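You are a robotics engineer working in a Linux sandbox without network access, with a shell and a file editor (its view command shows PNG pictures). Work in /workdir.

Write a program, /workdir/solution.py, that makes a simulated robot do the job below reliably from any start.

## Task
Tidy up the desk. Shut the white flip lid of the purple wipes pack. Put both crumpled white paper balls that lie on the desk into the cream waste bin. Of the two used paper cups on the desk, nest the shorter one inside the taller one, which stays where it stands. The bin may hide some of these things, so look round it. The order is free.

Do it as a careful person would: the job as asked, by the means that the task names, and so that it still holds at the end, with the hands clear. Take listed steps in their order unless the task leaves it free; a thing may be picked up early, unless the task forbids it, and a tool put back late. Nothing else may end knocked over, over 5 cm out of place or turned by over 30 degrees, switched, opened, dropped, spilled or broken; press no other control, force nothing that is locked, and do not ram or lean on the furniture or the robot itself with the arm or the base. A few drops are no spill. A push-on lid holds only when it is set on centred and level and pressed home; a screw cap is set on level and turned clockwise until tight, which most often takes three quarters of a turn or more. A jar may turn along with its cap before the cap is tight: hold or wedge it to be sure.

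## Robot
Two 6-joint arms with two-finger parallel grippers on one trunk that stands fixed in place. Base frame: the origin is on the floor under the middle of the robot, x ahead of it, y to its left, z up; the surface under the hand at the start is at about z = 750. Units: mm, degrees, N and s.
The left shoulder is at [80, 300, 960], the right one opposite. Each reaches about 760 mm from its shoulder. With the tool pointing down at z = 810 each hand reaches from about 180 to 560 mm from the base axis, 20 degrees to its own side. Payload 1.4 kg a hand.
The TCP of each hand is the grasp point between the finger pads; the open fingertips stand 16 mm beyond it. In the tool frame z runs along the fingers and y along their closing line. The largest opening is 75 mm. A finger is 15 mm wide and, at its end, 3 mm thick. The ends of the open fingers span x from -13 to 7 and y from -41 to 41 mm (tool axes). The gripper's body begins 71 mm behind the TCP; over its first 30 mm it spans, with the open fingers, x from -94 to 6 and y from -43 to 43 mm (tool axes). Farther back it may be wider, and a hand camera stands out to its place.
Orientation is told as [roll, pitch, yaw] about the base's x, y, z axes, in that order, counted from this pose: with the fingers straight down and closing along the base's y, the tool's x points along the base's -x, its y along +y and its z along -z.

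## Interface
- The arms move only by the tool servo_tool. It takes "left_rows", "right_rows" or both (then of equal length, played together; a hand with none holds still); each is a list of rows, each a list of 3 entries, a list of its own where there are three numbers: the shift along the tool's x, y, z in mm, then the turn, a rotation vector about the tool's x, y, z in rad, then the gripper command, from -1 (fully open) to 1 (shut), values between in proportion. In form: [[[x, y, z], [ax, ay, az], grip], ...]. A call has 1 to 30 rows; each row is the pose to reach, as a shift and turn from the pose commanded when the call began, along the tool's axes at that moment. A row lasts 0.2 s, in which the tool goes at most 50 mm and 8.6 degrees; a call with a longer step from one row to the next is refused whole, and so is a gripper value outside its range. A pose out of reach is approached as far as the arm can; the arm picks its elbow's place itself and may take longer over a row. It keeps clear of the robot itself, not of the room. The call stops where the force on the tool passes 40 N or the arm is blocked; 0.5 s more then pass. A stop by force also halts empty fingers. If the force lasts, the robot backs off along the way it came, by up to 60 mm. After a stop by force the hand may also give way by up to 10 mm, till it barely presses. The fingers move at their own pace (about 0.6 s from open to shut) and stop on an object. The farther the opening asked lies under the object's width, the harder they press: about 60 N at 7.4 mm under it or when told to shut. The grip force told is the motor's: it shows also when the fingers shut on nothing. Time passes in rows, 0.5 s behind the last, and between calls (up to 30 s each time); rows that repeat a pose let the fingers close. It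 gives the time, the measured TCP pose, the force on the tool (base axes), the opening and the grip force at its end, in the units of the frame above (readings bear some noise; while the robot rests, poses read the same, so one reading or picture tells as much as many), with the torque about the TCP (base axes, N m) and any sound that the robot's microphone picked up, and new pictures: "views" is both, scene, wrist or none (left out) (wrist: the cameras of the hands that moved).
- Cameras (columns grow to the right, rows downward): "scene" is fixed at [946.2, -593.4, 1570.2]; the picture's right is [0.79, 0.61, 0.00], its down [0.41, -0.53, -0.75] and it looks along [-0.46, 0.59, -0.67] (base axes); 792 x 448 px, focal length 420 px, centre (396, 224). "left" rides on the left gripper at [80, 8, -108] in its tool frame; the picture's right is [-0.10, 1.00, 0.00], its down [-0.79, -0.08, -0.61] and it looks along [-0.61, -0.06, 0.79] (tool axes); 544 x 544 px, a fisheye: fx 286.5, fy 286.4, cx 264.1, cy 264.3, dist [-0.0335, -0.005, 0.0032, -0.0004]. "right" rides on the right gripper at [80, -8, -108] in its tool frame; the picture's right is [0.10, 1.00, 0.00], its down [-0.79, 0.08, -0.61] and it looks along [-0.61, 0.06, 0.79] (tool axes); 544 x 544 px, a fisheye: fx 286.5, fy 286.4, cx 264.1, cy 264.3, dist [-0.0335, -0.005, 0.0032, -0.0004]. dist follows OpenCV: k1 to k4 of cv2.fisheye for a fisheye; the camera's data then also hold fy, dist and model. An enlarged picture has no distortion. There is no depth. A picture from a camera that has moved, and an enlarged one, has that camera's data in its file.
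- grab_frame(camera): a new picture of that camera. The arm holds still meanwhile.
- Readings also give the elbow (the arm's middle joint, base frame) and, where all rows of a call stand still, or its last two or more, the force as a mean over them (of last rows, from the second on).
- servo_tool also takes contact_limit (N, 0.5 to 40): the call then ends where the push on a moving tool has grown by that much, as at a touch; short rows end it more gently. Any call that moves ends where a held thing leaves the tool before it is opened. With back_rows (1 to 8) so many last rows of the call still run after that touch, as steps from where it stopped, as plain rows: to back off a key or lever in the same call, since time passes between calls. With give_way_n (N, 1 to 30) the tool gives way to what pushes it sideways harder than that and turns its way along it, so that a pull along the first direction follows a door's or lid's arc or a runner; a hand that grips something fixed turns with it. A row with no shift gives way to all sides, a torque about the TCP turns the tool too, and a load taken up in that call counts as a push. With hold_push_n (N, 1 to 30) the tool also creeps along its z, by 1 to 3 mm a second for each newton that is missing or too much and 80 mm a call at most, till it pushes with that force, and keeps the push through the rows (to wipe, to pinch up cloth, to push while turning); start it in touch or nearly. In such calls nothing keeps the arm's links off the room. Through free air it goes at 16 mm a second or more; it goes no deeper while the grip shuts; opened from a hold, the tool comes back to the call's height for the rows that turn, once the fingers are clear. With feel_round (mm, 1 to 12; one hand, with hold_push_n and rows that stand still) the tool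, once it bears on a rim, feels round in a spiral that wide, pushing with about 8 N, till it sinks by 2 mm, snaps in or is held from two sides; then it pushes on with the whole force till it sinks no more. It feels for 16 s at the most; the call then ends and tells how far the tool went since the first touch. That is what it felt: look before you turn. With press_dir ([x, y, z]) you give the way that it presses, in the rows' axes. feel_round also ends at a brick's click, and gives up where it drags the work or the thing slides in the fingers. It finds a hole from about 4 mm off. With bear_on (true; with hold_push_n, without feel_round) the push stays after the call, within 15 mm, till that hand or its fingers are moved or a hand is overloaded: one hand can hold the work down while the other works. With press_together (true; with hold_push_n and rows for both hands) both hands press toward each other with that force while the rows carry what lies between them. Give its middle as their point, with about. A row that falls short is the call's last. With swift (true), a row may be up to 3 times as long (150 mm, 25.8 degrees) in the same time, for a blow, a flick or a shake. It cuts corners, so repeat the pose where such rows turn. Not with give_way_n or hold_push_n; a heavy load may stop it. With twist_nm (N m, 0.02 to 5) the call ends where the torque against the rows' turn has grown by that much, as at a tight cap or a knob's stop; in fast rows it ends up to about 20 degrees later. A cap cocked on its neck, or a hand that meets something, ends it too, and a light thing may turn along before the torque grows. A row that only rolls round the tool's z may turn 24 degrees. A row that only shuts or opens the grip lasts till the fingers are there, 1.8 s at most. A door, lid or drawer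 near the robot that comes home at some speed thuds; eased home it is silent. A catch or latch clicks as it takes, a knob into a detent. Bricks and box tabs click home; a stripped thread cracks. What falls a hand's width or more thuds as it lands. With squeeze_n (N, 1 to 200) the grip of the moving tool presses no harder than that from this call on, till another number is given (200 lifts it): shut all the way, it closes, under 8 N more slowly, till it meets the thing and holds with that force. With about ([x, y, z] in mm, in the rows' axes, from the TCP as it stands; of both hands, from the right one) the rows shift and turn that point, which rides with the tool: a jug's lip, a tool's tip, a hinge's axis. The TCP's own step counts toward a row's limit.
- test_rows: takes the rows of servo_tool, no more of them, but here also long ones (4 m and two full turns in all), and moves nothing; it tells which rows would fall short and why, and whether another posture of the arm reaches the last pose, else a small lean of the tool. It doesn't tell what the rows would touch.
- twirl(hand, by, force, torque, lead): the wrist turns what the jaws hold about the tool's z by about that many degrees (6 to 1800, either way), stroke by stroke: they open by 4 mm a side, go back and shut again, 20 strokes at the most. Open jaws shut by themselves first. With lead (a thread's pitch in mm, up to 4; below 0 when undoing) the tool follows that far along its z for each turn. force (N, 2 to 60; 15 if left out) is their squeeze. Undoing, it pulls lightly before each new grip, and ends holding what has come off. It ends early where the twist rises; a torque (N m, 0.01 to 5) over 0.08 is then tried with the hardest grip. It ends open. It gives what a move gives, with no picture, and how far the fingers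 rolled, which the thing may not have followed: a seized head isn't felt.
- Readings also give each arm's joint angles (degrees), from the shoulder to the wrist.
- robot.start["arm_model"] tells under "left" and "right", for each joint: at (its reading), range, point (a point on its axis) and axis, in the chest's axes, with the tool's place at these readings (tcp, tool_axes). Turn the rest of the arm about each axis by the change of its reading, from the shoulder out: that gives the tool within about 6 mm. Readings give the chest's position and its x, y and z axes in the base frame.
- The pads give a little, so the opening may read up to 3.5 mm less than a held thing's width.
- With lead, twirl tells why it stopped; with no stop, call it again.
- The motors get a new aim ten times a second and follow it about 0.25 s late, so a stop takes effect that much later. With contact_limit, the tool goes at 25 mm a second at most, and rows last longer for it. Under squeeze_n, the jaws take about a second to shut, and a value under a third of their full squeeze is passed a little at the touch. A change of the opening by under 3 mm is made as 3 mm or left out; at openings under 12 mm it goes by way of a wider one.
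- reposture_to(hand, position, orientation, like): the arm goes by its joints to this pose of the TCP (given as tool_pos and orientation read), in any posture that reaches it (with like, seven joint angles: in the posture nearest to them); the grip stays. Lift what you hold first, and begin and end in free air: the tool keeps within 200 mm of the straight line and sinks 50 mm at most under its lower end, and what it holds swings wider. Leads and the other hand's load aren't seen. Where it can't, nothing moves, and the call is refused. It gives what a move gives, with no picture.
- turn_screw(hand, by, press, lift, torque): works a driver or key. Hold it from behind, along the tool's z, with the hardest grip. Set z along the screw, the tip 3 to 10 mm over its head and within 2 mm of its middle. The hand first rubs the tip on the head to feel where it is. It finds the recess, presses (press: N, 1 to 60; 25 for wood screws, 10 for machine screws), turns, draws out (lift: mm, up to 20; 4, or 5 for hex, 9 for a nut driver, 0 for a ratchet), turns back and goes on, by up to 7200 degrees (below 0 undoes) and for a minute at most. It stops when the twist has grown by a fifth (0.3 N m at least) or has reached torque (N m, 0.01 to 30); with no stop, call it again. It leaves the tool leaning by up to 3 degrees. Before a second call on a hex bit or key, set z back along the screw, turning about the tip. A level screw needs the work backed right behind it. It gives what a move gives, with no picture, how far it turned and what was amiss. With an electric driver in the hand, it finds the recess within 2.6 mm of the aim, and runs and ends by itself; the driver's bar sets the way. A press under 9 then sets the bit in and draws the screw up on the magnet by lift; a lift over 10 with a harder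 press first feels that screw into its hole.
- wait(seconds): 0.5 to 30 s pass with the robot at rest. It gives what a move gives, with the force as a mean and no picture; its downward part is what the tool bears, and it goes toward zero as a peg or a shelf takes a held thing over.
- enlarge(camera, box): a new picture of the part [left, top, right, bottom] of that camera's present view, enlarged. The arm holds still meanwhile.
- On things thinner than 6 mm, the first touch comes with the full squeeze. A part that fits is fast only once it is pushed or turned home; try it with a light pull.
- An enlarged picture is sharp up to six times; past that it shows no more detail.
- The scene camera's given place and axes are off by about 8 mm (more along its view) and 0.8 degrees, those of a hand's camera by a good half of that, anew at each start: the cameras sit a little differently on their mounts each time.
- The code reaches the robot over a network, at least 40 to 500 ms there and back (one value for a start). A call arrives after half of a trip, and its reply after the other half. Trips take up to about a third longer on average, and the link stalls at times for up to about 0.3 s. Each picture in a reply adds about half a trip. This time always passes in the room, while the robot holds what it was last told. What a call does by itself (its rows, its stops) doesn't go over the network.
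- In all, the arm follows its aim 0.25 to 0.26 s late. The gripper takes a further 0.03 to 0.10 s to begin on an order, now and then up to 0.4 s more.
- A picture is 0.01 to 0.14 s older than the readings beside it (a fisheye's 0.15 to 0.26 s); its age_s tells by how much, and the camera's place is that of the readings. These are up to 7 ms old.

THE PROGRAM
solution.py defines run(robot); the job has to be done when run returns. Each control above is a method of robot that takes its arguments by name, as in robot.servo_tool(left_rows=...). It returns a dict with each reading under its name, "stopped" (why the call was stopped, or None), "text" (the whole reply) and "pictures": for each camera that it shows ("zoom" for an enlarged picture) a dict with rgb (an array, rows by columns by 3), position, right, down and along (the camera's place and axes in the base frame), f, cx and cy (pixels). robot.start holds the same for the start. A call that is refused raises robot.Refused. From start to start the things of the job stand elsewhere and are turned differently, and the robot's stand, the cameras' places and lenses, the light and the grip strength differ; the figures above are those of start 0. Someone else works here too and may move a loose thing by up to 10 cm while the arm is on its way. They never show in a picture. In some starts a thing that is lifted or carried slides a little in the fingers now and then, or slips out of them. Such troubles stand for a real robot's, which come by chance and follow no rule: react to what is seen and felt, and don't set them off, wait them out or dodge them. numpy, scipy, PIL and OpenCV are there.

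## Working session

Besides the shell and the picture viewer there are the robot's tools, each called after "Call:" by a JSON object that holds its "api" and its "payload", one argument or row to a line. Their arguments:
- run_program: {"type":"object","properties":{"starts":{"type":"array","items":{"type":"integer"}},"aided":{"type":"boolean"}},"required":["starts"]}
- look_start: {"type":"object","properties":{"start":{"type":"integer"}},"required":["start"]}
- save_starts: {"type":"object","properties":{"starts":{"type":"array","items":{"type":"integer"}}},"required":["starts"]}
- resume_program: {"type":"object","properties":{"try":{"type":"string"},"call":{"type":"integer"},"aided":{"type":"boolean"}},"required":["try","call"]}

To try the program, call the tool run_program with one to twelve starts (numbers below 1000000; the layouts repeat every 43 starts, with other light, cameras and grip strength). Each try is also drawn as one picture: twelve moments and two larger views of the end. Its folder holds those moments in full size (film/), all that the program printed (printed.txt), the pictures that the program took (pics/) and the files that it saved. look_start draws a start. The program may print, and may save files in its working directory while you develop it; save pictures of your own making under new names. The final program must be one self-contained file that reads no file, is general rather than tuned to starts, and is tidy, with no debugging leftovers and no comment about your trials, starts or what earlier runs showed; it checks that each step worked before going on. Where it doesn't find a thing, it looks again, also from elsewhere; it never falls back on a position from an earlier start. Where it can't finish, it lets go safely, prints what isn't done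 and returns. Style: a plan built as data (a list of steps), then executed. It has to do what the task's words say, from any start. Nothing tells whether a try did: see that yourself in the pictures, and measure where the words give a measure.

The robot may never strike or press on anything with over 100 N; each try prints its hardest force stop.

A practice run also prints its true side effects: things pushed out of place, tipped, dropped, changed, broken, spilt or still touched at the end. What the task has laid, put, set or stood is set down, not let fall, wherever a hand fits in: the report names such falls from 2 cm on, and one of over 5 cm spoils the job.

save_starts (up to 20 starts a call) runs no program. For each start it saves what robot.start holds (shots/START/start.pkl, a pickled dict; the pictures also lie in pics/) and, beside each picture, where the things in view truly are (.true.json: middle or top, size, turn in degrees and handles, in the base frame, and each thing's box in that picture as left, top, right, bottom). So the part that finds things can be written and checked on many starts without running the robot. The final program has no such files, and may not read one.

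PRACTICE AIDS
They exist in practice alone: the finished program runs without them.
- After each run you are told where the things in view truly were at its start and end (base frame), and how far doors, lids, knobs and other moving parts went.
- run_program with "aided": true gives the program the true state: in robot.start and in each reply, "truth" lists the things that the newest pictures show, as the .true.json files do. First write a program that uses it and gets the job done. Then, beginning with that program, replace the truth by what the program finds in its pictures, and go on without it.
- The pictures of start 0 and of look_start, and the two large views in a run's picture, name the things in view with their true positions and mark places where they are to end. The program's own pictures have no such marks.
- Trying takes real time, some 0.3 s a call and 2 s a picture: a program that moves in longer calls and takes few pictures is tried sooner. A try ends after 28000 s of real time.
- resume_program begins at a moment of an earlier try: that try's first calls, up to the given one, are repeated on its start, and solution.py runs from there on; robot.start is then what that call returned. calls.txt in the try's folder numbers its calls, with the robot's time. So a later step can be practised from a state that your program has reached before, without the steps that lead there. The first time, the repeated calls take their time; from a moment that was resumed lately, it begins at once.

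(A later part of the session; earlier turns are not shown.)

```bash
cd /workdir; cat src/10_head.py src/12_debug.py src/15_things.py src/20_view.py
```

```text
"""Tidy the desk: shut the wipes lid, bin both paper balls, nest the paper cups.

All places are kept in the desk frame, which is the base frame as the scene camera sees it.
Each arm learns where its hand truly is in that frame by matching the grain of the desk between
its own camera and the scene camera.  Units: mm, degrees, N.
"""
from collections import namedtuple
from contextlib import contextmanager
from copy import copy
from dataclasses import dataclass, field
from functools import cached_property, partial

import cv2
import numpy as np
from scipy.ndimage import map_coordinates
from scipy.optimize import least_squares
from scipy.sparse.csgraph import dijkstra
from scipy.spatial.transform import Rotation

DESK = 750.0
UP = np.array([0.0, 0.0, 1.0])
WORK_AREA = np.array([[290.0, -590.0], [910.0, 450.0]])

# Cups and bin are open cones: radii of the foot, of the wall's top and of the rim's crest.  So are the nested cups.
Cone = namedtuple("Cone", "foot wall rim bead height")
SHORT_CUP = Cone(foot=26.5, wall=37.2, rim=37.2, bead=1.6, height=98.0)
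TALL_CUP = SHORT_CUP._replace(height=115.0)
STACKS = [TALL_CUP._replace(wall=37.2 + 0.093 * rise, height=115.0 + rise) for rise in (21, 25, 29, 33, 37, 43)]
BIN = Cone(foot=96.0, wall=124.0, rim=125.5, bead=5.0, height=255.0)
BALL_HEIGHT = 0.66  # of a ball's middle over the desk, in radii


class Failed(Exception):
    """A step did not work out; it may be tried again."""


# ---------------------------------------------------------------- geometry

def rot(axis, angle):
    """Rotation matrices about a coordinate axis (0, 1, 2), for one angle or an array of them."""
    angle = np.radians(np.asarray(angle, float))
    i, j = (axis + 1) % 3, (axis + 2) % 3
    matrix = np.zeros(angle.shape + (3, 3))
    matrix[..., axis, axis] = 1
    matrix[..., i, i] = matrix[..., j, j] = np.cos(angle)
    matrix[..., j, i] = np.sin(angle)
    matrix[..., i, j] = -np.sin(angle)
    return matrix


def turn(vector):
    return Rotation.from_rotvec(vector, degrees=True).as_matrix()


def turn_of(matrix):
    return Rotation.from_matrix(matrix).as_rotvec(degrees=True)


def attitude(yaw, tilt, roll=0.0):
    """Tool axes for fingers that head along yaw, are tilted up from straight down, and rolled."""
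    return rot(2, yaw) @ rot(1, 180.0 - np.asarray(tilt, float)) @ rot(2, roll)


def heading(yaw):
    return rot(2, yaw)[..., 0]


def bearing(vector):
    return np.degrees(np.arctan2(vector[..., 1], vector[..., 0]))


def apply(matrix, vector):
    return (matrix @ np.asarray(vector, float)[..., None])[..., 0]


def norm(vector):
    return np.linalg.norm(vector, axis=-1)


def unit(vector):
    return vector / (norm(vector)[..., None] + 1e-12)


def grid(*axes):
    """All combinations of the given values, one a row."""
    return np.stack(np.meshgrid(*axes, indexing="ij"), -1).reshape(-1, len(axes)).astype(float)


def span(reach, step):
    return np.arange(-(reach // step), reach // step + 1) * step


def at_height(place, height):
    return np.array([place[0], place[1], DESK + height])


def blur(image, sigma):
    return cv2.GaussianBlur(image, (0, 0), sigma)


def disc(radius):
    size = 2 * max(int(round(radius)), 1) + 1
    return cv2.getStructuringElement(cv2.MORPH_ELLIPSE, (size, size))

import os, pickle, time  #D
np.set_printoptions(precision=1, suppress=True, linewidth=220)  #D
DEBUG = {"out": None, "views": []}  #D
def note(*words):  #D
    if DEBUG["out"]: print(*[round(float(w), 2) if isinstance(w, (float, np.floating)) else w for w in words], file=DEBUG["out"], flush=True)  #D
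def keep(tag, v, *things):  #D
    if DEBUG["out"] and v is not None:  #D
        lens = dict(v.lens, rgb=np.clip(v.lens["rgb"], 0, 255).astype(np.uint8)); n = len(DEBUG["views"]); DEBUG["views"].append(tag); note("[view %d %s]" % (n, tag))  #D
        pickle.dump(dict(tag=tag, lens=lens, position=v.position, axes=v.axes, usable=np.packbits(v.usable), wood=v.wood, things=[(type(t).__name__, {k: tuple(x) if k == "cone" else x for k, x in vars(t).items()}) for t in things if t]), open("view%02d.pkl" % n, "wb"))  #D
# ---------------------------------------------------------------- the things on the desk
# Each has a middle, outline points that enclose it, and a gap from any point to its surface.

@dataclass(eq=False)
class Vessel:
    cone: Cone
    foot: np.ndarray
    lean: np.ndarray = field(default_factory=lambda: np.eye(3))
    oval: tuple = (1.0, 1.0, 1.0)

    def place(self, local):
        return self.foot + np.multiply(local, self.oval) @ self.lean.T

    def local(self, points):
        return (points - self.foot) @ self.lean / self.oval

    @property
    def middle(self):
        return self.place(UP * self.cone.height / 2)

    def outline(self, grow=0.0):
        ring, cone = heading(np.arange(0, 360, 12)), self.cone
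        foot, rim = ring * (cone.foot + grow), ring * (cone.rim + cone.bead + grow)
        return self.place(np.r_[foot - UP * grow, rim + UP * (cone.height + grow)])

    def moved(self, shift, axes):
        return Vessel(self.cone, shift + axes @ self.foot, axes @ self.lean, self.oval)

    def spheres(self):
        """Spheres that cover a cup."""
        ring = heading(np.arange(0, 360, 45))
        return np.c_[self.place(np.r_[ring * 18 + UP * 9, ring * 26 + UP * 88, [UP * 48]]), [12] * 8 + [14] * 8 + [33]]

    def gap(self, points):
        local = self.local(points)
        offset = np.stack([norm(local[..., :2]) - self.cone.foot, local[..., 2]], -1)
        wall = np.array([self.cone.rim - self.cone.foot, self.cone.height])
        return norm(offset - np.clip(offset @ wall / (wall @ wall), 0, 1)[..., None] * wall) - self.cone.bead


@dataclass(eq=False)
class Ball:
    middle: np.ndarray
    radius: float

    def outline(self, grow=0.0):
        return self.middle + (self.radius + grow) * unit(grid(*[[-1, -0.4, 0.4, 1]] * 3))

    def moved(self, shift, axes):
        return Ball(shift + axes @ self.middle, self.radius)

    def spheres(self):
        return np.r_[self.middle, self.radius][None]

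    def gap(self, points):
        return norm(points - self.middle) - self.radius


@dataclass(eq=False)
class Pack:
    """The wipes pack.  Its own x runs along it and its y toward the side of the lid's hinge."""
    foot: np.ndarray
    yaw: float
    lid_open: bool = True

    HALF = np.array([100.0, 50.0, 34.0])
    HINGE, LID_HALF, LID_CORNER, LID_SWING = np.array([0.0, 29.0, 65.0]), np.array([39.0, 28.0, 0.0]), 13.0, 100.0

    def place(self, local):
        return self.foot + np.asarray(local, float) @ rot(2, self.yaw).T

    @property
    def middle(self):
        return self.foot + UP * self.HALF[2]

    def skin(self):
        """Points on the rounded body."""
        ring = heading(np.arange(0, 360, 5.0)) * [1, 1.7, 0]
        ring /= (ring ** 6).sum(1, keepdims=True) ** (1 / 6)
        levels = [(90, 44, 3), (99, 50, 28), (92, 48, 45), (82, 42, 59), (50, 22, 61)]
        return self.place(np.concatenate([ring * [length, width, 0] + UP * height for length, width, height in levels]))

    def lid(self, grow=0.0):
        """Points round the open lid's edge, in order."""
        ring = heading(np.arange(0, 360, 7.5)) * (self.LID_HALF + [4, 4, 0])
        core = ring.clip(*np.outer([-1, 1], self.LID_HALF - [self.LID_CORNER, self.LID_CORNER, 0]))
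        edge = core + (self.LID_CORNER + grow) * unit(ring - core) - self.LID_HALF * [0, 1, 0]
        return self.place(self.HINGE + edge @ rot(0, -self.LID_SWING).T)

    def outline(self, grow=0.0):
        points = np.r_[self.skin(), self.lid(7)] if self.lid_open else self.skin()
        return points + grow * unit(points - self.middle)

    def gap(self, points):
        local = (points - self.foot) @ rot(2, self.yaw)
        boxes = [(UP * self.HALF[2], self.HALF), ([0, 35, 96], [42, 10, 34])][:1 + self.lid_open]
        beyond = np.array([np.abs(local - middle) - half for middle, half in boxes])
        return (norm(np.maximum(beyond, 0)) + np.minimum(beyond.max(-1), 0)).min(0)


@dataclass(eq=False)
class Level:
    """Everything up to a height over the desk: it stands in for the things that are not yet found."""
    height: float

    def gap(self, points):
        return points[..., 2] - DESK - self.height



# ---------------------------------------------------------------- pictures

class View:
    """A picture, the pose of its camera in the desk frame, and which of its pixels are of use."""

    def __init__(self, picture, position=None, axes=None):
        self.lens = picture
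        self.rgb = picture["rgb"].astype(np.float32)
        self.fisheye = picture.get("model") == "fisheye"
        self.centre = np.array([picture["cx"], picture["cy"]], float)
        self.focal = float(picture["f"])
        if position is None:
            position = picture["position"]
            axes = Rotation.from_matrix(np.c_[picture["right"], picture["down"], picture["along"]]).as_matrix()
        self.position, self.axes = np.array(position, float), axes
        self.usable = np.zeros(self.rgb.shape[:2], np.uint8)
        self.usable[2:-2, 2:-2] = 1
        if self.fisheye:
            rows, columns = np.indices(self.usable.shape)
            self.usable[np.hypot(columns - self.centre[0], rows - self.centre[1]) > 1.07 * self.focal] = 0
        self.wood = np.zeros(3, np.float32)

    def _distortion(self, angle):
        return 1 + sum(k * angle ** (2 * n + 2) for n, k in enumerate(self.lens["dist"]))

    def pixels(self, local):
        """Pixels of points that are given in the camera's axes."""
        if not self.fisheye:
            return self.centre + self.focal * local[..., :2] / np.maximum(local[..., 2:], 1e-3)
        off_axis = norm(local[..., :2]) + 1e-9
        angle = np.minimum(np.arctan2(off_axis, local[..., 2]), 1.5)
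        return self.centre + self.focal * local[..., :2] * (angle * self._distortion(angle) / off_axis)[..., None]

    def project(self, points):
        return self.pixels((points - self.position) @ self.axes)

    def rays(self, pixels):
        flat = (np.asarray(pixels, float) - self.centre) / self.focal
        radius = norm(flat)[..., None] + 1e-9
        angle = np.arctan(radius)
        if self.fisheye:
            for _ in range(6):
                angle = radius / self._distortion(angle)
        return np.concatenate([flat / radius * np.sin(angle), np.cos(angle)], -1) @ self.axes.T

    def on_plane(self, pixels, height):
        rays = self.rays(pixels)
        return self.position + rays * (DESK + height - self.position[2]) / np.minimum(rays[..., 2:], -1e-3)

    def scale(self, point):
        """Pixels a millimetre at that point."""
        offset = point - self.position
        return self.focal / (norm(offset) if self.fisheye else np.maximum(offset @ self.axes[:, 2], 1.0))

    def shows(self, pixels):
        return sample(self.usable, pixels, order=0) > 0

    def from_above(self, image, corner, shape, height, step):
        """An image of this view laid on a level plane: rows run along x, columns along y."""
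        points = grid(corner[0] + step * np.arange(shape[0]), corner[1] + step * np.arange(shape[1]), [DESK + height])
        pixels = self.project(points).reshape(*shape, 2).clip(-9, 9999).astype(np.float32)
        return cv2.remap(image.astype(np.float32), pixels[..., 0], pixels[..., 1], cv2.INTER_LINEAR)

    def outline_mask(self, points):
        """The pixels within the convex outline of those points."""
        mask = np.zeros_like(self.usable)
        hull = cv2.convexHull(self.project(points).clip(-3000, 3000).round().astype(np.int32))
        return cv2.fillConvexPoly(mask, hull, 1)

    def without(self, things, grow=3.0):
        """The same view, in which the pixels of those things are of no use."""
        view = copy(self)
        view.usable = self.usable.copy()
        for thing in things:
            view.usable[self.outline_mask(thing.outline(grow)) > 0] = 0
        return view

    @cached_property
    def _colour(self):
        red, green, blue = np.moveaxis(np.log(blur(self.rgb, 1.1) + 2), -1, 0)
        return np.dstack([red - blue, green - (red + blue) / 2, (red + green + blue) / 3])

    @cached_property
    def light(self):
        return np.log(blur(self.rgb.mean(2), 0.6) + 4)

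    @cached_property
    def slopes(self):
        return np.gradient(blur(self.light, 1.0))[::-1]

    @cached_property
    def colour(self):
        """Warmth, greenness and brightness, as logarithms and counted from the desk's own."""
        return self._colour - self.wood

    def wood_colour(self):
        """The colour of the desk as this camera shows it: on the work area, the warm one that is least green."""
        rows, columns = np.nonzero(self.usable[::3, ::3])
        places = self.on_plane(3 * np.c_[columns, rows], 0)[:, :2]
        on_desk = ((places > WORK_AREA[0]) & (places < WORK_AREA[1])).all(1)
        colours = self._colour[3 * rows[on_desk], 3 * columns[on_desk]]
        colours = colours[colours[:, 2] > np.median(colours[:, 2]) - 0.5]
        colours = colours[colours[:, 0] > np.percentile(colours[:, 0], 80) - 0.1]
        colours = colours[colours[:, 1] < np.percentile(colours[:, 1], 15) + 0.03]
        return np.median(colours, 0)

    @cached_property
    def bare(self):
        """The pixels that show the bare desk."""
        warmth, green, bright = np.moveaxis(blur(self.colour, 1.0), -1, 0)
        return (warmth > -0.14) & (np.abs(green) < 0.036) & (bright > -1.0)

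    @cached_property
    def white(self):
        warmth, green, bright = np.moveaxis(self.colour, -1, 0)
        return (warmth < -0.14) & (warmth > -0.62) & (green < 0.03) & (bright > -0.7)

    @cached_property
    def creased(self):
        """How much the light changes in the direction in which it changes least."""
        down, right = np.gradient(blur(self.light, 0.7))
        a, b, c = (blur(product, 3.0) for product in (down * down, down * right, right * right))
        return np.sqrt(np.maximum((a + c) / 2 - np.hypot((a - c) / 2, b), 0))

    @cached_property
    def purple(self):
        return self.white & (self.colour[..., 1] < -0.065) & (self.colour[..., 0] < -0.27)


def sample(image, pixels, order=1):
    return map_coordinates(image, [pixels[..., 1], pixels[..., 0]], order=order, mode="nearest")


class SceneCamera:
    """The fixed camera.  Its views are put together from enlarged pictures."""

    def __init__(self, robot):
        self.robot = robot
        self.whole = View(robot.start["pictures"]["scene"])
        self.wood = self.whole.wood_colour()

    def view(self, points, detail):
        """A view of the space within those points, with about detail pixels a millimetre; None if out of sight."""
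        whole = self.whole
        zoom = float(np.clip(detail / whole.scale(points.mean(0)), 1.5, 6))
        wanted = whole.outline_mask(points)
        left, top, width, height = cv2.boundingRect(wanted)
        if min(width, height) < 8:
            return None
        full = np.array(wanted.shape[::-1])
        low, extent, tile = np.array([left, top]), np.array([width, height]), (full / zoom).astype(int)
        size, centre = (extent * zoom).astype(int), (whole.centre - low) * zoom
        rgb, covered = np.zeros((size[1], size[0], 3), np.float32), np.zeros(size[::-1], np.uint8)
        counts = np.ceil(extent / (tile - 4)).astype(int)
        starts = [low[k] + (extent[k] - counts[k] * (tile[k] - 4) - 4) // 2 + (tile[k] - 4) * np.arange(counts[k]) for k in (0, 1)]
        for x, y in grid(*starts).clip(0, full - tile).astype(int).tolist():
            box = [x, y, x + int(tile[0]), y + int(tile[1])]
            if wanted[y:box[3], x:box[2]].mean() > 0.02:
                picture = self.robot.enlarge(camera="scene", box=box)["pictures"]["zoom"]
                ratio = whole.focal * zoom / picture["f"]
                warp = np.c_[ratio * np.eye(2), centre - ratio * np.array([picture["cx"], picture["cy"]])]
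                inside = cv2.warpAffine(np.full(picture["rgb"].shape[:2], 255, np.uint8), warp, size.tolist()) == 255
                small = cv2.resize(picture["rgb"], tile.tolist(), interpolation=cv2.INTER_AREA)
                exposure = np.median((small.mean(2) + 1) / (whole.rgb[y:box[3], x:box[2]].mean(2) + 1))
                rgb[inside] = cv2.warpAffine(picture["rgb"], warp, size.tolist())[inside] / exposure
                covered[inside] = 1
        view = View({"rgb": rgb, "f": whole.focal * zoom, "cx": centre[0], "cy": centre[1]}, whole.position, whole.axes)
        view.usable &= cv2.erode(covered, disc(3))
        view.wood = self.wood
        return view


class DeskMap:
    """The grain of the desk from above, a millimetre a cell, gathered from the scene camera."""

    CORNER, SHAPE = np.array([100, -850]), (1050, 1550)
    WINDOW, PATCH, SEARCH, WARP = 440, 40, 48, 24

    def __init__(self):
        self.grain = np.zeros(self.SHAPE, np.float32)
        self.detail = np.zeros(self.SHAPE, np.float32)

    @staticmethod
    def grain_of(view, corner, shape):
        known = view.from_above(view.bare & view.usable, corner, shape, 0, 1) > 0.99
        if view.fisheye:
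            points = grid(corner[0] + np.arange(shape[0]), corner[1] + np.arange(shape[1]), [DESK])
            smear = norm(points - view.position) ** 2 / (view.position[2] - DESK) / view.focal
            known &= smear.reshape(shape) < 2.5
        known = cv2.morphologyEx(known.astype(np.uint8), cv2.MORPH_CLOSE, disc(1))
        known = cv2.erode(known, disc(3)).astype(np.float32)

        def smooth(image, sigma):
            return blur(image * known, sigma) / (blur(known, sigma) + 1e-4)

        light = view.from_above(view.light, corner, shape, 0, 1)
        grain = smooth(light, 1.0) - smooth(light, 5.0)
        return known * grain / (np.sqrt(smooth(grain * grain, 12.0)) + 0.004), known > 0

    def add(self, view):
        rows, columns = view.usable.shape
        corners = view.on_plane(grid([0, columns], [0, rows]), 0)[:, :2] - self.CORNER
        low = np.clip(corners.min(0), 0, np.subtract(self.SHAPE, 20)).astype(int)
        high = np.clip(corners.max(0), low + 20, self.SHAPE).astype(int)
        part = np.s_[low[0]:high[0], low[1]:high[1]]
        grain, known = self.grain_of(view, self.CORNER + low, tuple(high - low))
        better = known & (self.detail[part] < view.focal)
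        self.grain[part][better] = grain[better]
        self.detail[part][better] = view.focal

    def register(self, view, doubt):
        """The shift and turn that put a hand camera right, with their covariance, or None.

        doubt is the covariance of the view's present pose."""
        size, patch, search, warp = self.WINDOW, self.PATCH, self.SEARCH, self.WARP
        look = view.axes[:, 2] - 0.5 * view.axes[:, 1]
        middle = view.position[:2] + look[:2] / max(-look[2], 0.6) * (view.position[2] - DESK)
        low = np.clip(middle - size / 2 - self.CORNER, search, np.subtract(self.SHAPE, size + search)).astype(int)
        part = np.s_[low[0] - search:low[0] + size + search, low[1] - search:low[1] + size + search]
        mapped, corner = self.grain[part], self.CORNER + low
        grain, known = self.grain_of(view, corner, (size, size))
        cells = [(i, j) for i in range(0, size, patch) for j in range(0, size, patch)
                 if known[i:i + patch, j:j + patch].mean() > 0.25]
        if len(cells) < 5:
            return None

        def landing(change, points):
            rays, origin = (points - view.position) @ turn(change[3:]).T, view.position + change[:3]
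            return origin[:2] + rays[:, :2] * (DESK - origin[2]) / rays[:, 2:]

        wide = patch + 2 * search
        matches = [np.pad(cv2.matchTemplate(mapped[i:i + wide, j:j + wide], grain[i:i + patch, j:j + patch],
                                            cv2.TM_CCORR), warp) for i, j in cells]
        centres = np.c_[corner + np.array(cells) + patch / 2, np.full(len(cells), DESK)]
        guesses = []
        count = 200 if doubt[4, 4] < 1 else 1500
        for change in np.random.default_rng(0).multivariate_normal(np.zeros(6), 1.5 * doubt, count):
            moves = landing(change, centres) - centres[:, :2]
            usual = np.median(moves, 0)
            shifts = np.clip(moves - usual, -warp, warp).round().astype(int) + warp
            total = sum(m[i:i + 2 * search + 1, j:j + 2 * search + 1] for m, (i, j) in zip(matches, shifts))
            change[:2] += np.subtract(np.unravel_index(total.argmax(), total.shape), search) - usual
            guesses.append((total.max(), change))

        cell = np.argwhere(known[::2, ::3]) * [2, 3]
        points, values = np.c_[corner + cell, np.full(len(cell), DESK)], grain[cell[:, 0], cell[:, 1]]
        layers = np.dstack([mapped, *np.gradient(mapped), self.detail[part] > 0]).astype(np.float32)
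        prior = np.linalg.inv(9 * doubt)

        def refine(change):
            for _ in range(25):
                landed = landing(change, points)
                where = (landed - corner + search).astype(np.float32)[None]
                found = cv2.remap(layers, where[..., 1], where[..., 0], cv2.INTER_LINEAR)[0]
                shared = found[:, 3] > 0.99
                if shared.sum() < 800:
                    return 0.0, change, None
                slopes = np.stack([((landing(change + nudge, points) - landed) * found[:, 1:3]).sum(1) / 1e-3
                                   for nudge in 1e-3 * np.eye(6)], 1)[shared]
                seen, expected = values[shared], found[shared, 0]
                gain = seen @ expected / (expected @ expected)
                misfit = seen - gain * expected
                weight = gain / (8 * misfit.var())
                information = gain * weight * slopes.T @ slopes + prior
                change = change + 1.4 * np.linalg.solve(information, weight * slopes.T @ misfit - prior @ change)
            return np.corrcoef(seen, expected)[0, 1], change, np.linalg.inv(information)

        guesses.sort(key=lambda guess: -guess[0])
        likeness, change, covariance = max((refine(guess) for _, guess in guesses[:3]), key=lambda fit: fit[0])
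        return (change, covariance) if likeness > 0.55 else None
```

```bash
cd /workdir; cat src/40_arm.py src/50_plan.py
```

```text
# ---------------------------------------------------------------- the arms

Posture = namedtuple("Posture", "elbow crook knuckle motor wrist tcp axes")
SHOULDER, UPPER_ARM, FOREARM, WRIST_LINK, STRAIGHT = 20.0, 264.0, 252.2, 74.0, 13.75
TCP_TO_WRIST = np.array([-44.1, 0.0, -166.2])
JOINT_RANGE = np.array([[-90, -70, 24, -84, -84, -113], [90, 110, 165, 84, 84, 113]])
JOINT_LEVER = np.array([11.0, 11.0, 8.0, 4.0, 3.0, 2.0])
JOINT_FRICTION = np.array([0.2, 0.85, 0.32, 0.22, 0.23, 0.2])
JOINT_SAG = np.array([0.0, 0.0, 0.17, 0.0, 0.0, 0.0])
OPEN = 75.0
FINGERTIP = np.array([1.5, 0.0, 14.0])

# The edge of an open finger as its hand's camera sees it, in the tool frame.
FINGER_EDGE = np.array([[-42.6, 39.0, -28.1], [-16.2, 37.2, 1.2], [-4.0, 37.4, 15.1], [7.3, 37.5, 14.4], [6.6, 40.0, 12.2],
                        [6.4, 42.6, -1.7], [6.7, 44.4, -12.7], [6.9, 53.0, -33.7], [7.2, 59.1, -49.0]])
# Spheres (x, y, z, radius) that cover a finger, with y counted from its pad, and the gripper's body.
FINGER_SPHERES = np.array([
    [4, 1.5, 12, 3], [-2, 1.5, 12, 3], [3, 2.5, 0, 4], [-12, 2.5, 0, 4], [1, 4, -14, 6], [-13, 4, -14, 6], [-24, 4, -14, 6],
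    [-2, 8, -33, 9], [-20, 8, -33, 9], [-38, 8, -33, 9], [-5, 11, -52, 12], [-28, 11, -52, 12], [-55, 11, -52, 12],
    [-6, 13, -70, 13], [-31, 13, -70, 13], [-56, 13, -70, 13], [-82, 13, -70, 13]])
BODY_SPHERES = np.r_[grid([-10, -44, -78], [-30, 0, 30], [-88], [17]),
                     [[-44, 0, -120, 33], [-85, 0, -120, 22], [-44, 0, -166, 40]]]


def forward(joints):
    """The posture for joint angles, counted from the foot of the arm's first axis."""
    swing, lift, bend, pitch, sway, spin = np.moveaxis(joints, -1, 0)
    plane = rot(2, swing)
    elbow = SHOULDER * plane[..., 0] + UPPER_ARM * (plane @ rot(1, lift))[..., 2]
    knuckle = elbow + FOREARM * (plane @ rot(1, lift + bend - STRAIGHT))[..., 2]
    crook = knuckle - 245 * (plane @ rot(1, lift + bend))[..., 2]
    link = plane @ rot(1, lift + bend + pitch)
    wrist = knuckle + WRIST_LINK * link[..., 2]
    axes = link @ rot(0, -sway) @ rot(2, spin)
    return Posture(elbow, crook, knuckle, wrist - 80 * link[..., 0], wrist, wrist - apply(axes, TCP_TO_WRIST), axes)


def inverse(tcp, axes):
    """The elbow-up joint angles for a tool pose; out of reach, the elbow comes out straight."""
    wrist = tcp + apply(axes, TCP_TO_WRIST)
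    swing = bearing(wrist)
    local = rot(2, -swing) @ axes
    sway = np.degrees(np.arcsin(local[..., 1, 2].clip(-1, 1)))
    slope = np.arctan2(local[..., 0, 2], local[..., 2, 2]) % (2 * np.pi)
    spin = bearing((rot(0, sway) @ rot(1, -np.degrees(slope)) @ local)[..., 0])
    out = norm(wrist[..., :2]) - SHOULDER - WRIST_LINK * np.sin(slope)
    up = wrist[..., 2] - WRIST_LINK * np.cos(slope)
    bend = np.arccos(np.clip((out ** 2 + up ** 2 - UPPER_ARM ** 2 - FOREARM ** 2) / (2 * UPPER_ARM * FOREARM), -1, 1))
    lift = np.arctan2(out, up) - np.arctan2(FOREARM * np.sin(bend), UPPER_ARM + FOREARM * np.cos(bend))
    lift, bend = np.degrees(lift), np.degrees(bend) + STRAIGHT
    return np.stack([swing, lift, bend, np.degrees(slope) - lift - bend, sway, spin], -1)


def camera_mount(picture, tool):
    """Where a hand's camera sits on the tool, set right by the edges of the open fingers in its picture."""
    view = View(picture)
    place, axes = (view.position - tool.tcp) @ tool.axes, tool.axes.T @ view.axes
    light = blur(np.sqrt(view.rgb.mean(2)), 0.8)
    counts = [14, 8, 3, 1, 5, 5, 8, 8]
    steps = np.repeat(np.diff(FINGER_EDGE, axis=0), counts, axis=0)
    shares = np.concatenate([(np.arange(count) + 0.5) / count for count in counts])[:, None]
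    points = np.repeat(FINGER_EDGE[:-1], counts, axis=0) + shares * steps
    points, steps = np.r_[points, points * [1, -1, 1]], np.r_[steps, steps * [-1, 1, -1]]

    def pixels(shift, tilt=np.zeros(3)):
        return view.pixels((points - place - shift) @ axes @ turn(tilt))

    normals = unit(pixels(-0.01 * steps) - pixels(0))[:, ::-1] * [1, -1]
    shifts = grid(span(13, 1), span(13, 1), span(16, 2))
    tried = pixels(shifts[:, None])
    contrast = sample(light, tried + 2 * normals) - sample(light, tried - 2 * normals)
    change = np.r_[shifts[contrast.clip(-1, 2).sum(1).argmax()], 0, 0, 0]
    for _ in range(3):
        across = pixels(change[:3], change[3:]) + span(3, 0.1)[:, None, None] * normals
        contrast = sample(light, across + normals) - sample(light, across - normals)
        edge, clear = across[contrast.argmax(0), np.arange(len(points))], contrast.max(0) > 0.6
        change = least_squares(lambda trial: np.r_[2 * ((pixels(trial[:3], trial[3:]) - edge) * normals).sum(1)[clear],
                                                   trial / [4, 4, 5, 0.45, 0.45, 0.45]], change, loss="soft_l1").x
    return place + change[:3], axes @ turn(change[3:])


class Arm:
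    """One arm: where it truly is for given joint readings, and how to get it there against friction.

    Its errors are six joint offsets, the sag of three joints, and the shift, turn and scale (per
    cent) of the desk frame.  A Kalman filter learns them from the hand's camera."""

    USUAL_ERROR = np.array([0, -0.3, 0, 0, 0, 0, 0.3, 0.4, 0.4, 0, 0, 0, 0, 0])
    ERROR_SPREAD = np.array([0.8, 1.2, 1.8, 3, 2, 3.3, 0.5, 0.5, 0.7, 15, 15, 3, 1, 1.5])
    UNMODELLED = np.diag([1.0, 1.0, 1.0, 0.2, 0.2, 0.2]) ** 2
    PIVOT = np.array([550.0, 0.0, DESK])

    def __init__(self, robot, side):
        self.robot, self.side = robot, side
        self.outward = 1 if side == "left" else -1
        self.base = np.array(robot.start["chest position"]) + [60, 300 * self.outward, 0]
        self.error, self.doubt = self.USUAL_ERROR.copy(), np.diag(self.ERROR_SPREAD ** 2)
        self.opening, self.held = OPEN, None
        self._read(robot.start)
        self.aim, self.way = None, np.zeros(6)
        tool, picture = forward(self.joints), robot.start["pictures"][side]
        self.mount = camera_mount(picture, tool._replace(tcp=tool.tcp + self.base))
        self.wood = np.zeros(3, np.float32)
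        self.wood = self.view(picture).wood_colour()

    def _read(self, reply):
        signs = [-self.outward, 1, 1, 1, self.outward, -self.outward]
        self.readings = list(reply[self.side + "_joint angles"])
        self.joints = (np.delete(self.readings, 2) - [0, 0, 0, 0, 90, 0]) * signs
        self.width = reply[self.side + "_gripper_width"]

    @staticmethod
    def _levers(joints):
        """How hard the hand's weight pulls on the second, third and fourth joint; about 1 at full stretch."""
        plain = forward(joints)
        hand = norm((plain.wrist + plain.tcp)[..., :2]) / 2
        return np.stack([hand / 550, (hand - norm(plain.elbow[..., :2])) / 350,
                         (hand - norm(plain.knuckle[..., :2])) / 150], -1)

    def _offsets(self, joints, error):
        return error[:6] + (self._levers(joints) * error[6:9]) @ np.eye(6)[1:4]

    def posture(self, joints=None, error=None):
        joints = self.joints if joints is None else joints
        error = self.error if error is None else error
        *places, axes = forward(joints + self._offsets(joints, error))
        frame = rot(2, error[12])
        return Posture(*[self.PIVOT + error[9:12] + (1 + error[13] / 100) * apply(frame, place + self.base - self.PIVOT)
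                         for place in places], frame @ axes)

    def solve(self, tcp, axes):
        """The joint readings that put the tool there, and whether they are within the arm's range."""
        frame = rot(2, -self.error[12])
        tcp = apply(frame, tcp - self.PIVOT - self.error[9:12]) / (1 + self.error[13] / 100) + self.PIVOT - self.base
        true = inverse(tcp, frame @ axes)
        joints = true - self._offsets(true, self.error)
        within = ((joints > JOINT_RANGE[0]) & (joints < JOINT_RANGE[1])).all(-1)
        return joints, within & (true[..., 2] > JOINT_RANGE[0, 2] - 3)

    @property
    def load(self):
        """What the hand holds (held, in the tool frame), in the desk frame."""
        tool = self.posture()
        return self.held and self.held.moved(tool.tcp, tool.axes)

    @load.setter
    def load(self, thing):
        tool = self.posture()
        self.held = thing and thing.moved(-tool.tcp @ tool.axes, tool.axes.T)

    def hand_spheres(self, opening):
        finger = FINGER_SPHERES + [0, opening / 2, 0, 0]
        stalk = np.linspace([20, 0, -120, 7], [*(self.mount[0] + [-10, 0, -8]), 7], 4)
        camera = [[*(self.mount[0] + [4, 0, -5]), 16]]
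        return np.r_[finger, finger * [1, -1, 1, 1], BODY_SPHERES, stalk, camera]

    def spheres(self, joints, tool_spheres):
        """Centres and radii of spheres that cover the given ones on the tool, the wrist and the forearm."""
        posture = self.posture(joints)
        hand = posture.tcp[..., None, :] + tool_spheres[:, :3] @ np.swapaxes(posture.axes, -1, -2)
        links = [*np.linspace(posture.motor, posture.wrist, 3)[:2], (posture.knuckle + posture.wrist) / 2,
                 *np.linspace(posture.knuckle, posture.crook, 8), posture.elbow]
        return (np.concatenate([hand, np.stack(links, -2)], -2),
                np.r_[tool_spheres[:, 3], 42, 36, 40, 43, 38, 34, 32, 32, 32, 34, 40, 45])

    def camera(self, joints=None, error=None):
        error = self.error if error is None else error
        tool = self.posture(joints, error)
        return tool.tcp + (1 + error[13] / 100) * apply(tool.axes, self.mount[0]), tool.axes @ self.mount[1]

    def view(self, picture=None):
        """What the hand's camera shows, less the hand itself."""
        picture = picture or self.robot.grab_frame(camera=self.side)["pictures"][self.side]
        view = View(picture, *self.mount)
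        finger = np.r_[FINGER_EDGE, [[-80, 37.5, -66], [7, 64, -66]]] - [0, (OPEN - self.width) / 2, 0]
        body = grid([-94, -40, 6], span(54, 18), [-70, -90, -130])
        hand = sum(view.outline_mask(part) for part in (finger, finger * [1, -1, 1], body))
        view.usable[cv2.dilate(hand, disc(3)) > 0] = 0
        view.position, view.axes = self.camera()
        view.wood = self.wood
        return view

    def learn(self, view, desk_map, joints=None):
        """Correct the arm's errors by a view that its camera took at these joint readings."""
        view.position, view.axes = self.camera(joints)
        nudged = [self.camera(joints, self.error + nudge) for nudge in 0.01 * np.eye(len(self.error))]
        slopes = np.array([np.r_[place - view.position, turn_of(axes @ view.axes.T)] for place, axes in nudged]).T / 0.01
        expected = slopes @ self.doubt @ slopes.T + self.UNMODELLED
        found = desk_map.register(view, expected + self.UNMODELLED)
        if found is None:
            return False
        change, covariance = found
        weight = np.linalg.inv(expected + covariance)
        if change @ weight @ change > 40:
            self.doubt = self.doubt + np.diag(self.ERROR_SPREAD ** 2) / 25
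            return False
        gain = self.doubt @ slopes.T @ weight
        self.error = self.error + gain @ change
        self.doubt = self.doubt - gain @ slopes @ self.doubt + np.diag(self.ERROR_SPREAD ** 2) / 2500
        view.position, view.axes = self.camera(joints)
        return True

    def _anchor(self):
        """Command the pose that the arm is in, so that its aim is known from here on."""
        self.aim, self.way = self.joints, np.zeros(6)
        tool = forward(self.joints)
        angles = Rotation.from_matrix(tool.axes @ attitude(0, 0).T).as_euler("xyz", degrees=True)
        try:
            self._read(self.robot.reposture_to(hand=self.side, position=(tool.tcp + self.base).tolist(),
                                               orientation=angles.tolist(), like=self.readings))
        except self.robot.Refused as refusal:
            note("anchor refused", refusal)  #D
            pass
        note("  anchor", self.joints - self.aim)  #D

    def _servo(self, steps, **options):
        rows = [[shift.tolist(), spin.tolist(), 1 - 2 * self.opening / OPEN] for shift, spin in steps]
        reply = self.robot.servo_tool(**{self.side + "_rows": rows}, **options)
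        self._read(reply)
        if reply["stopped"]:
            self.aim = None
        return reply

    def grip(self, opening, rows=3, **options):
        self.opening = float(np.clip(opening, 0, OPEN))
        return self._servo(np.zeros((rows, 2, 3)), **options)

    def play(self, path, pace=20.0, trim=False, **options):
        """Go through the joint readings of path, by pace millimetres a row, aiming past them by the friction.

        With trim, a joint that goes on the same way as before is just aimed farther by what it lacks."""
        if self.aim is None:
            self._anchor()
        before = self.joints  #D
        at, aims = self.joints, [self.aim]
        for joints in path:
            moves, way = np.abs(joints - at) > 0.09, np.sign(joints - at)
            friction = JOINT_FRICTION * [1, self._levers(joints)[0], 1, 1, 1, 1]
            aim = np.where(trim & (way == self.way), aims[-1] + joints - at, joints - JOINT_SAG + way * friction)
            self.way, at = np.where(moves, way, self.way), np.where(moves, joints, at)
            aims.extend(np.linspace(aims[-1], np.where(moves, aim, aims[-1]), 41)[1:])
        self.aim, tool = aims[-1], forward(np.array(aims))
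        turns = norm(turn_of(tool.axes[1:] @ np.swapaxes(tool.axes[:-1], 1, 2)))
        length = np.r_[0, np.cumsum(np.maximum(norm(np.diff(tool.tcp, axis=0)), 5 * turns) + 1e-6)]
        count = int(np.clip(np.ceil(length[-1] / pace), 1, 29))
        rows = np.searchsorted(length, length[-1] * np.r_[1:count + 1, count] / count - 1e-9)
        reply = self._servo(zip((tool.tcp[rows] - tool.tcp[0]) @ tool.axes[0],
                                np.radians(turn_of(tool.axes[0].T @ tool.axes[rows]))), **options)
        note("  play", count, "want", path[-1] - before, "left", path[-1] - self.joints, self.posture(path[-1]).tcp - self.posture().tcp, "at", self.joints[1:3], reply["stopped"] or "") if DEBUG.get("play") else 0  #D
        return reply

    def line(self, tcp, axes=None):
        """Joint readings along the straight line from where the tool is to that pose."""
        now = self.posture()
        spin = np.zeros(3) if axes is None else turn_of(axes @ now.axes.T)
        shares = np.linspace(0, 1, 2 + int(max(norm(tcp - now.tcp), 4 * norm(spin)) / 10))[1:, None]
        joints, _ = self.solve(now.tcp + shares * (tcp - now.tcp), turn(shares * spin) @ now.axes)
        return joints.clip(*(JOINT_RANGE + [[-3], [3]]))

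    def move(self, path, pace=20.0, within=4.0):
        """Play a path and make up for what the arm lags at its end."""
        for attempt in range(3):
            stopped = self.play(path, pace, trim=attempt > 0)["stopped"]
            lag = norm(self.posture(path[-1]).tcp - self.posture().tcp)
            if stopped or lag > 30:
                self.aim = None
                raise Failed(f"the {self.side} arm was held up: {stopped or 'it lags behind'}")
            if lag < within:
                return
            path, pace = path[-1:], min(pace, 8.0)

# ---------------------------------------------------------------- keeping clear

class Room:
    """What one arm has to keep clear of, with its fingers so far open and with what it holds."""

    BOUNDS = np.array([[140.0, -610.0], [2000.0, 505.0]])

    def __init__(self, arm, things, opening=None):
        self.arm, self.things, self.margin = arm, things, 20.0
        self.tool = arm.hand_spheres(arm.width if opening is None else opening)
        if arm.held:
            self.tool = np.r_[self.tool, arm.held.spheres()]

    def clearance(self, joints, desk_weight=1.0):
        centres, radii = self.arm.spheres(joints, self.tool)
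        gaps = np.minimum(centres[..., :2] - self.BOUNDS[0], self.BOUNDS[1] - centres[..., :2])
        gaps[..., len(self.tool):, 0] = np.inf
        gaps = gaps.min(-1)
        for thing in self.things:
            gaps = np.minimum(gaps, thing.gap(centres))
        return np.minimum(gaps - radii, desk_weight * (centres[..., 2] - radii - DESK)).min(-1)

    def rate(self, axes, *places):
        """For each tool attitude, the least room at the given TCP places; -inf where one is out of reach.

        The desk's height is well known, so room over it counts double.  A joint near its end has little room."""
        solved = [self.arm.solve(np.broadcast_to(place, (len(axes), 3)), axes) for place in places]
        rating = np.where(np.all([within for _, within in solved], 0), np.inf, -np.inf)
        for joints, _ in solved:
            rating = np.minimum(rating, 4 + 2 * np.minimum(joints - JOINT_RANGE[0], JOINT_RANGE[1] - joints).min(-1))
            for part in np.array_split(np.flatnonzero(rating > 0), len(axes) // 2000 + 1):
                rating[part] = np.minimum(rating[part], self.clearance(joints[part], 2.0))
        return rating

    def _waypoints(self, ends):
        """Postures a step back or up from either end, and free ones that mix the two ends, with some scatter."""
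        count, random, tool = 2000, np.random.default_rng(1), self.arm.posture(ends)
        across, high, turned = random.uniform(-0.6, 1.6, (3, count, 1)).clip(0, 1)
        scatter = random.uniform(0, 1, (count, 1)) * random.normal([-60, 0, 70, 0, 0], [110, 110, 110, 30, 25], (count, 5))
        tcp = tool.tcp[0] + np.c_[across, across, high] * (tool.tcp[1] - tool.tcp[0]) + scatter[:, :3]
        axes = turn(turned * turn_of(tool.axes[1] @ tool.axes[0].T)) @ tool.axes[0]
        pitch = 0 if isinstance(self.arm.held, Vessel) else scatter[:, 4]
        joints, within = self.arm.solve(tcp, rot(2, scatter[:, 3]) @ axes @ rot(1, pitch))
        joints, along = joints[within], tool.axes[..., 2]
        steps, within = self.arm.solve(tool.tcp + 60 * np.array([-along, -heading(bearing(along)), [UP, UP]]), tool.axes)
        return np.r_[steps[within], joints[self.clearance(joints) > self.margin][:200]]

    def route(self, tcp, axes):
        """Joint readings to go through to that pose, or None.  Near either end the margin may be less."""
        goal, reachable = self.arm.solve(tcp, axes)
        if not reachable:
            return None
        ends = np.array([self.arm.joints, goal])
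        at_ends, end_places = self.clearance(ends), self.arm.posture(ends)

        def free(first, last, count):
            joints = np.linspace(first, last, count)
            places = self.arm.posture(joints[..., None, :])
            away = np.maximum(norm(places.tcp - end_places.tcp), norm(places.wrist - end_places.wrist))
            return (self.clearance(joints) > np.minimum((at_ends + 0.1 * away).min(-1) - 2, self.margin)).all(0)

        def wholly_free(first, last):
            return free(first, last, 3 + int(np.abs(last - first) @ JOINT_LEVER / 10))

        if wholly_free(*ends):
            return ends[1:]
        nodes = np.r_[ends, self._waypoints(ends)]
        costs = norm((nodes[:, None] - nodes) * JOINT_LEVER) + 60
        for end in (0, 1):
            blocked = ~free(ends[end], nodes, 10)
            costs[end, blocked] = costs[blocked, end] = np.inf
        for _ in range(600):
            _, previous = dijkstra(costs, indices=1, return_predecessors=True)
            if previous[0] < 0:
                break
            chain = [0]
            while chain[-1] != 1:
                chain.append(previous[chain[-1]])
            legs = sorted(zip(chain, chain[1:]), key=lambda leg: min(leg) < 2)
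            blocked = next((leg for leg in legs if not wholly_free(*nodes[list(leg)])), None)
            if not blocked:
                return nodes[chain[1:]]
            costs[blocked] = costs[blocked[::-1]] = np.inf
        return None

    def go(self, tcp, axes, within=4.0):
        """Take the tool to that pose; a held cup stays upright."""
        for self.margin in (20.0, 8.0):
            route = self.route(tcp, axes)
            if route is not None:
                break
        else:
            raise Failed(f"there is no free way for the {self.arm.side} arm")
        for joints in route[:-1]:
            self.arm.move([joints], within=7.0)
        self.arm.move(route[-1:], within=within)
```

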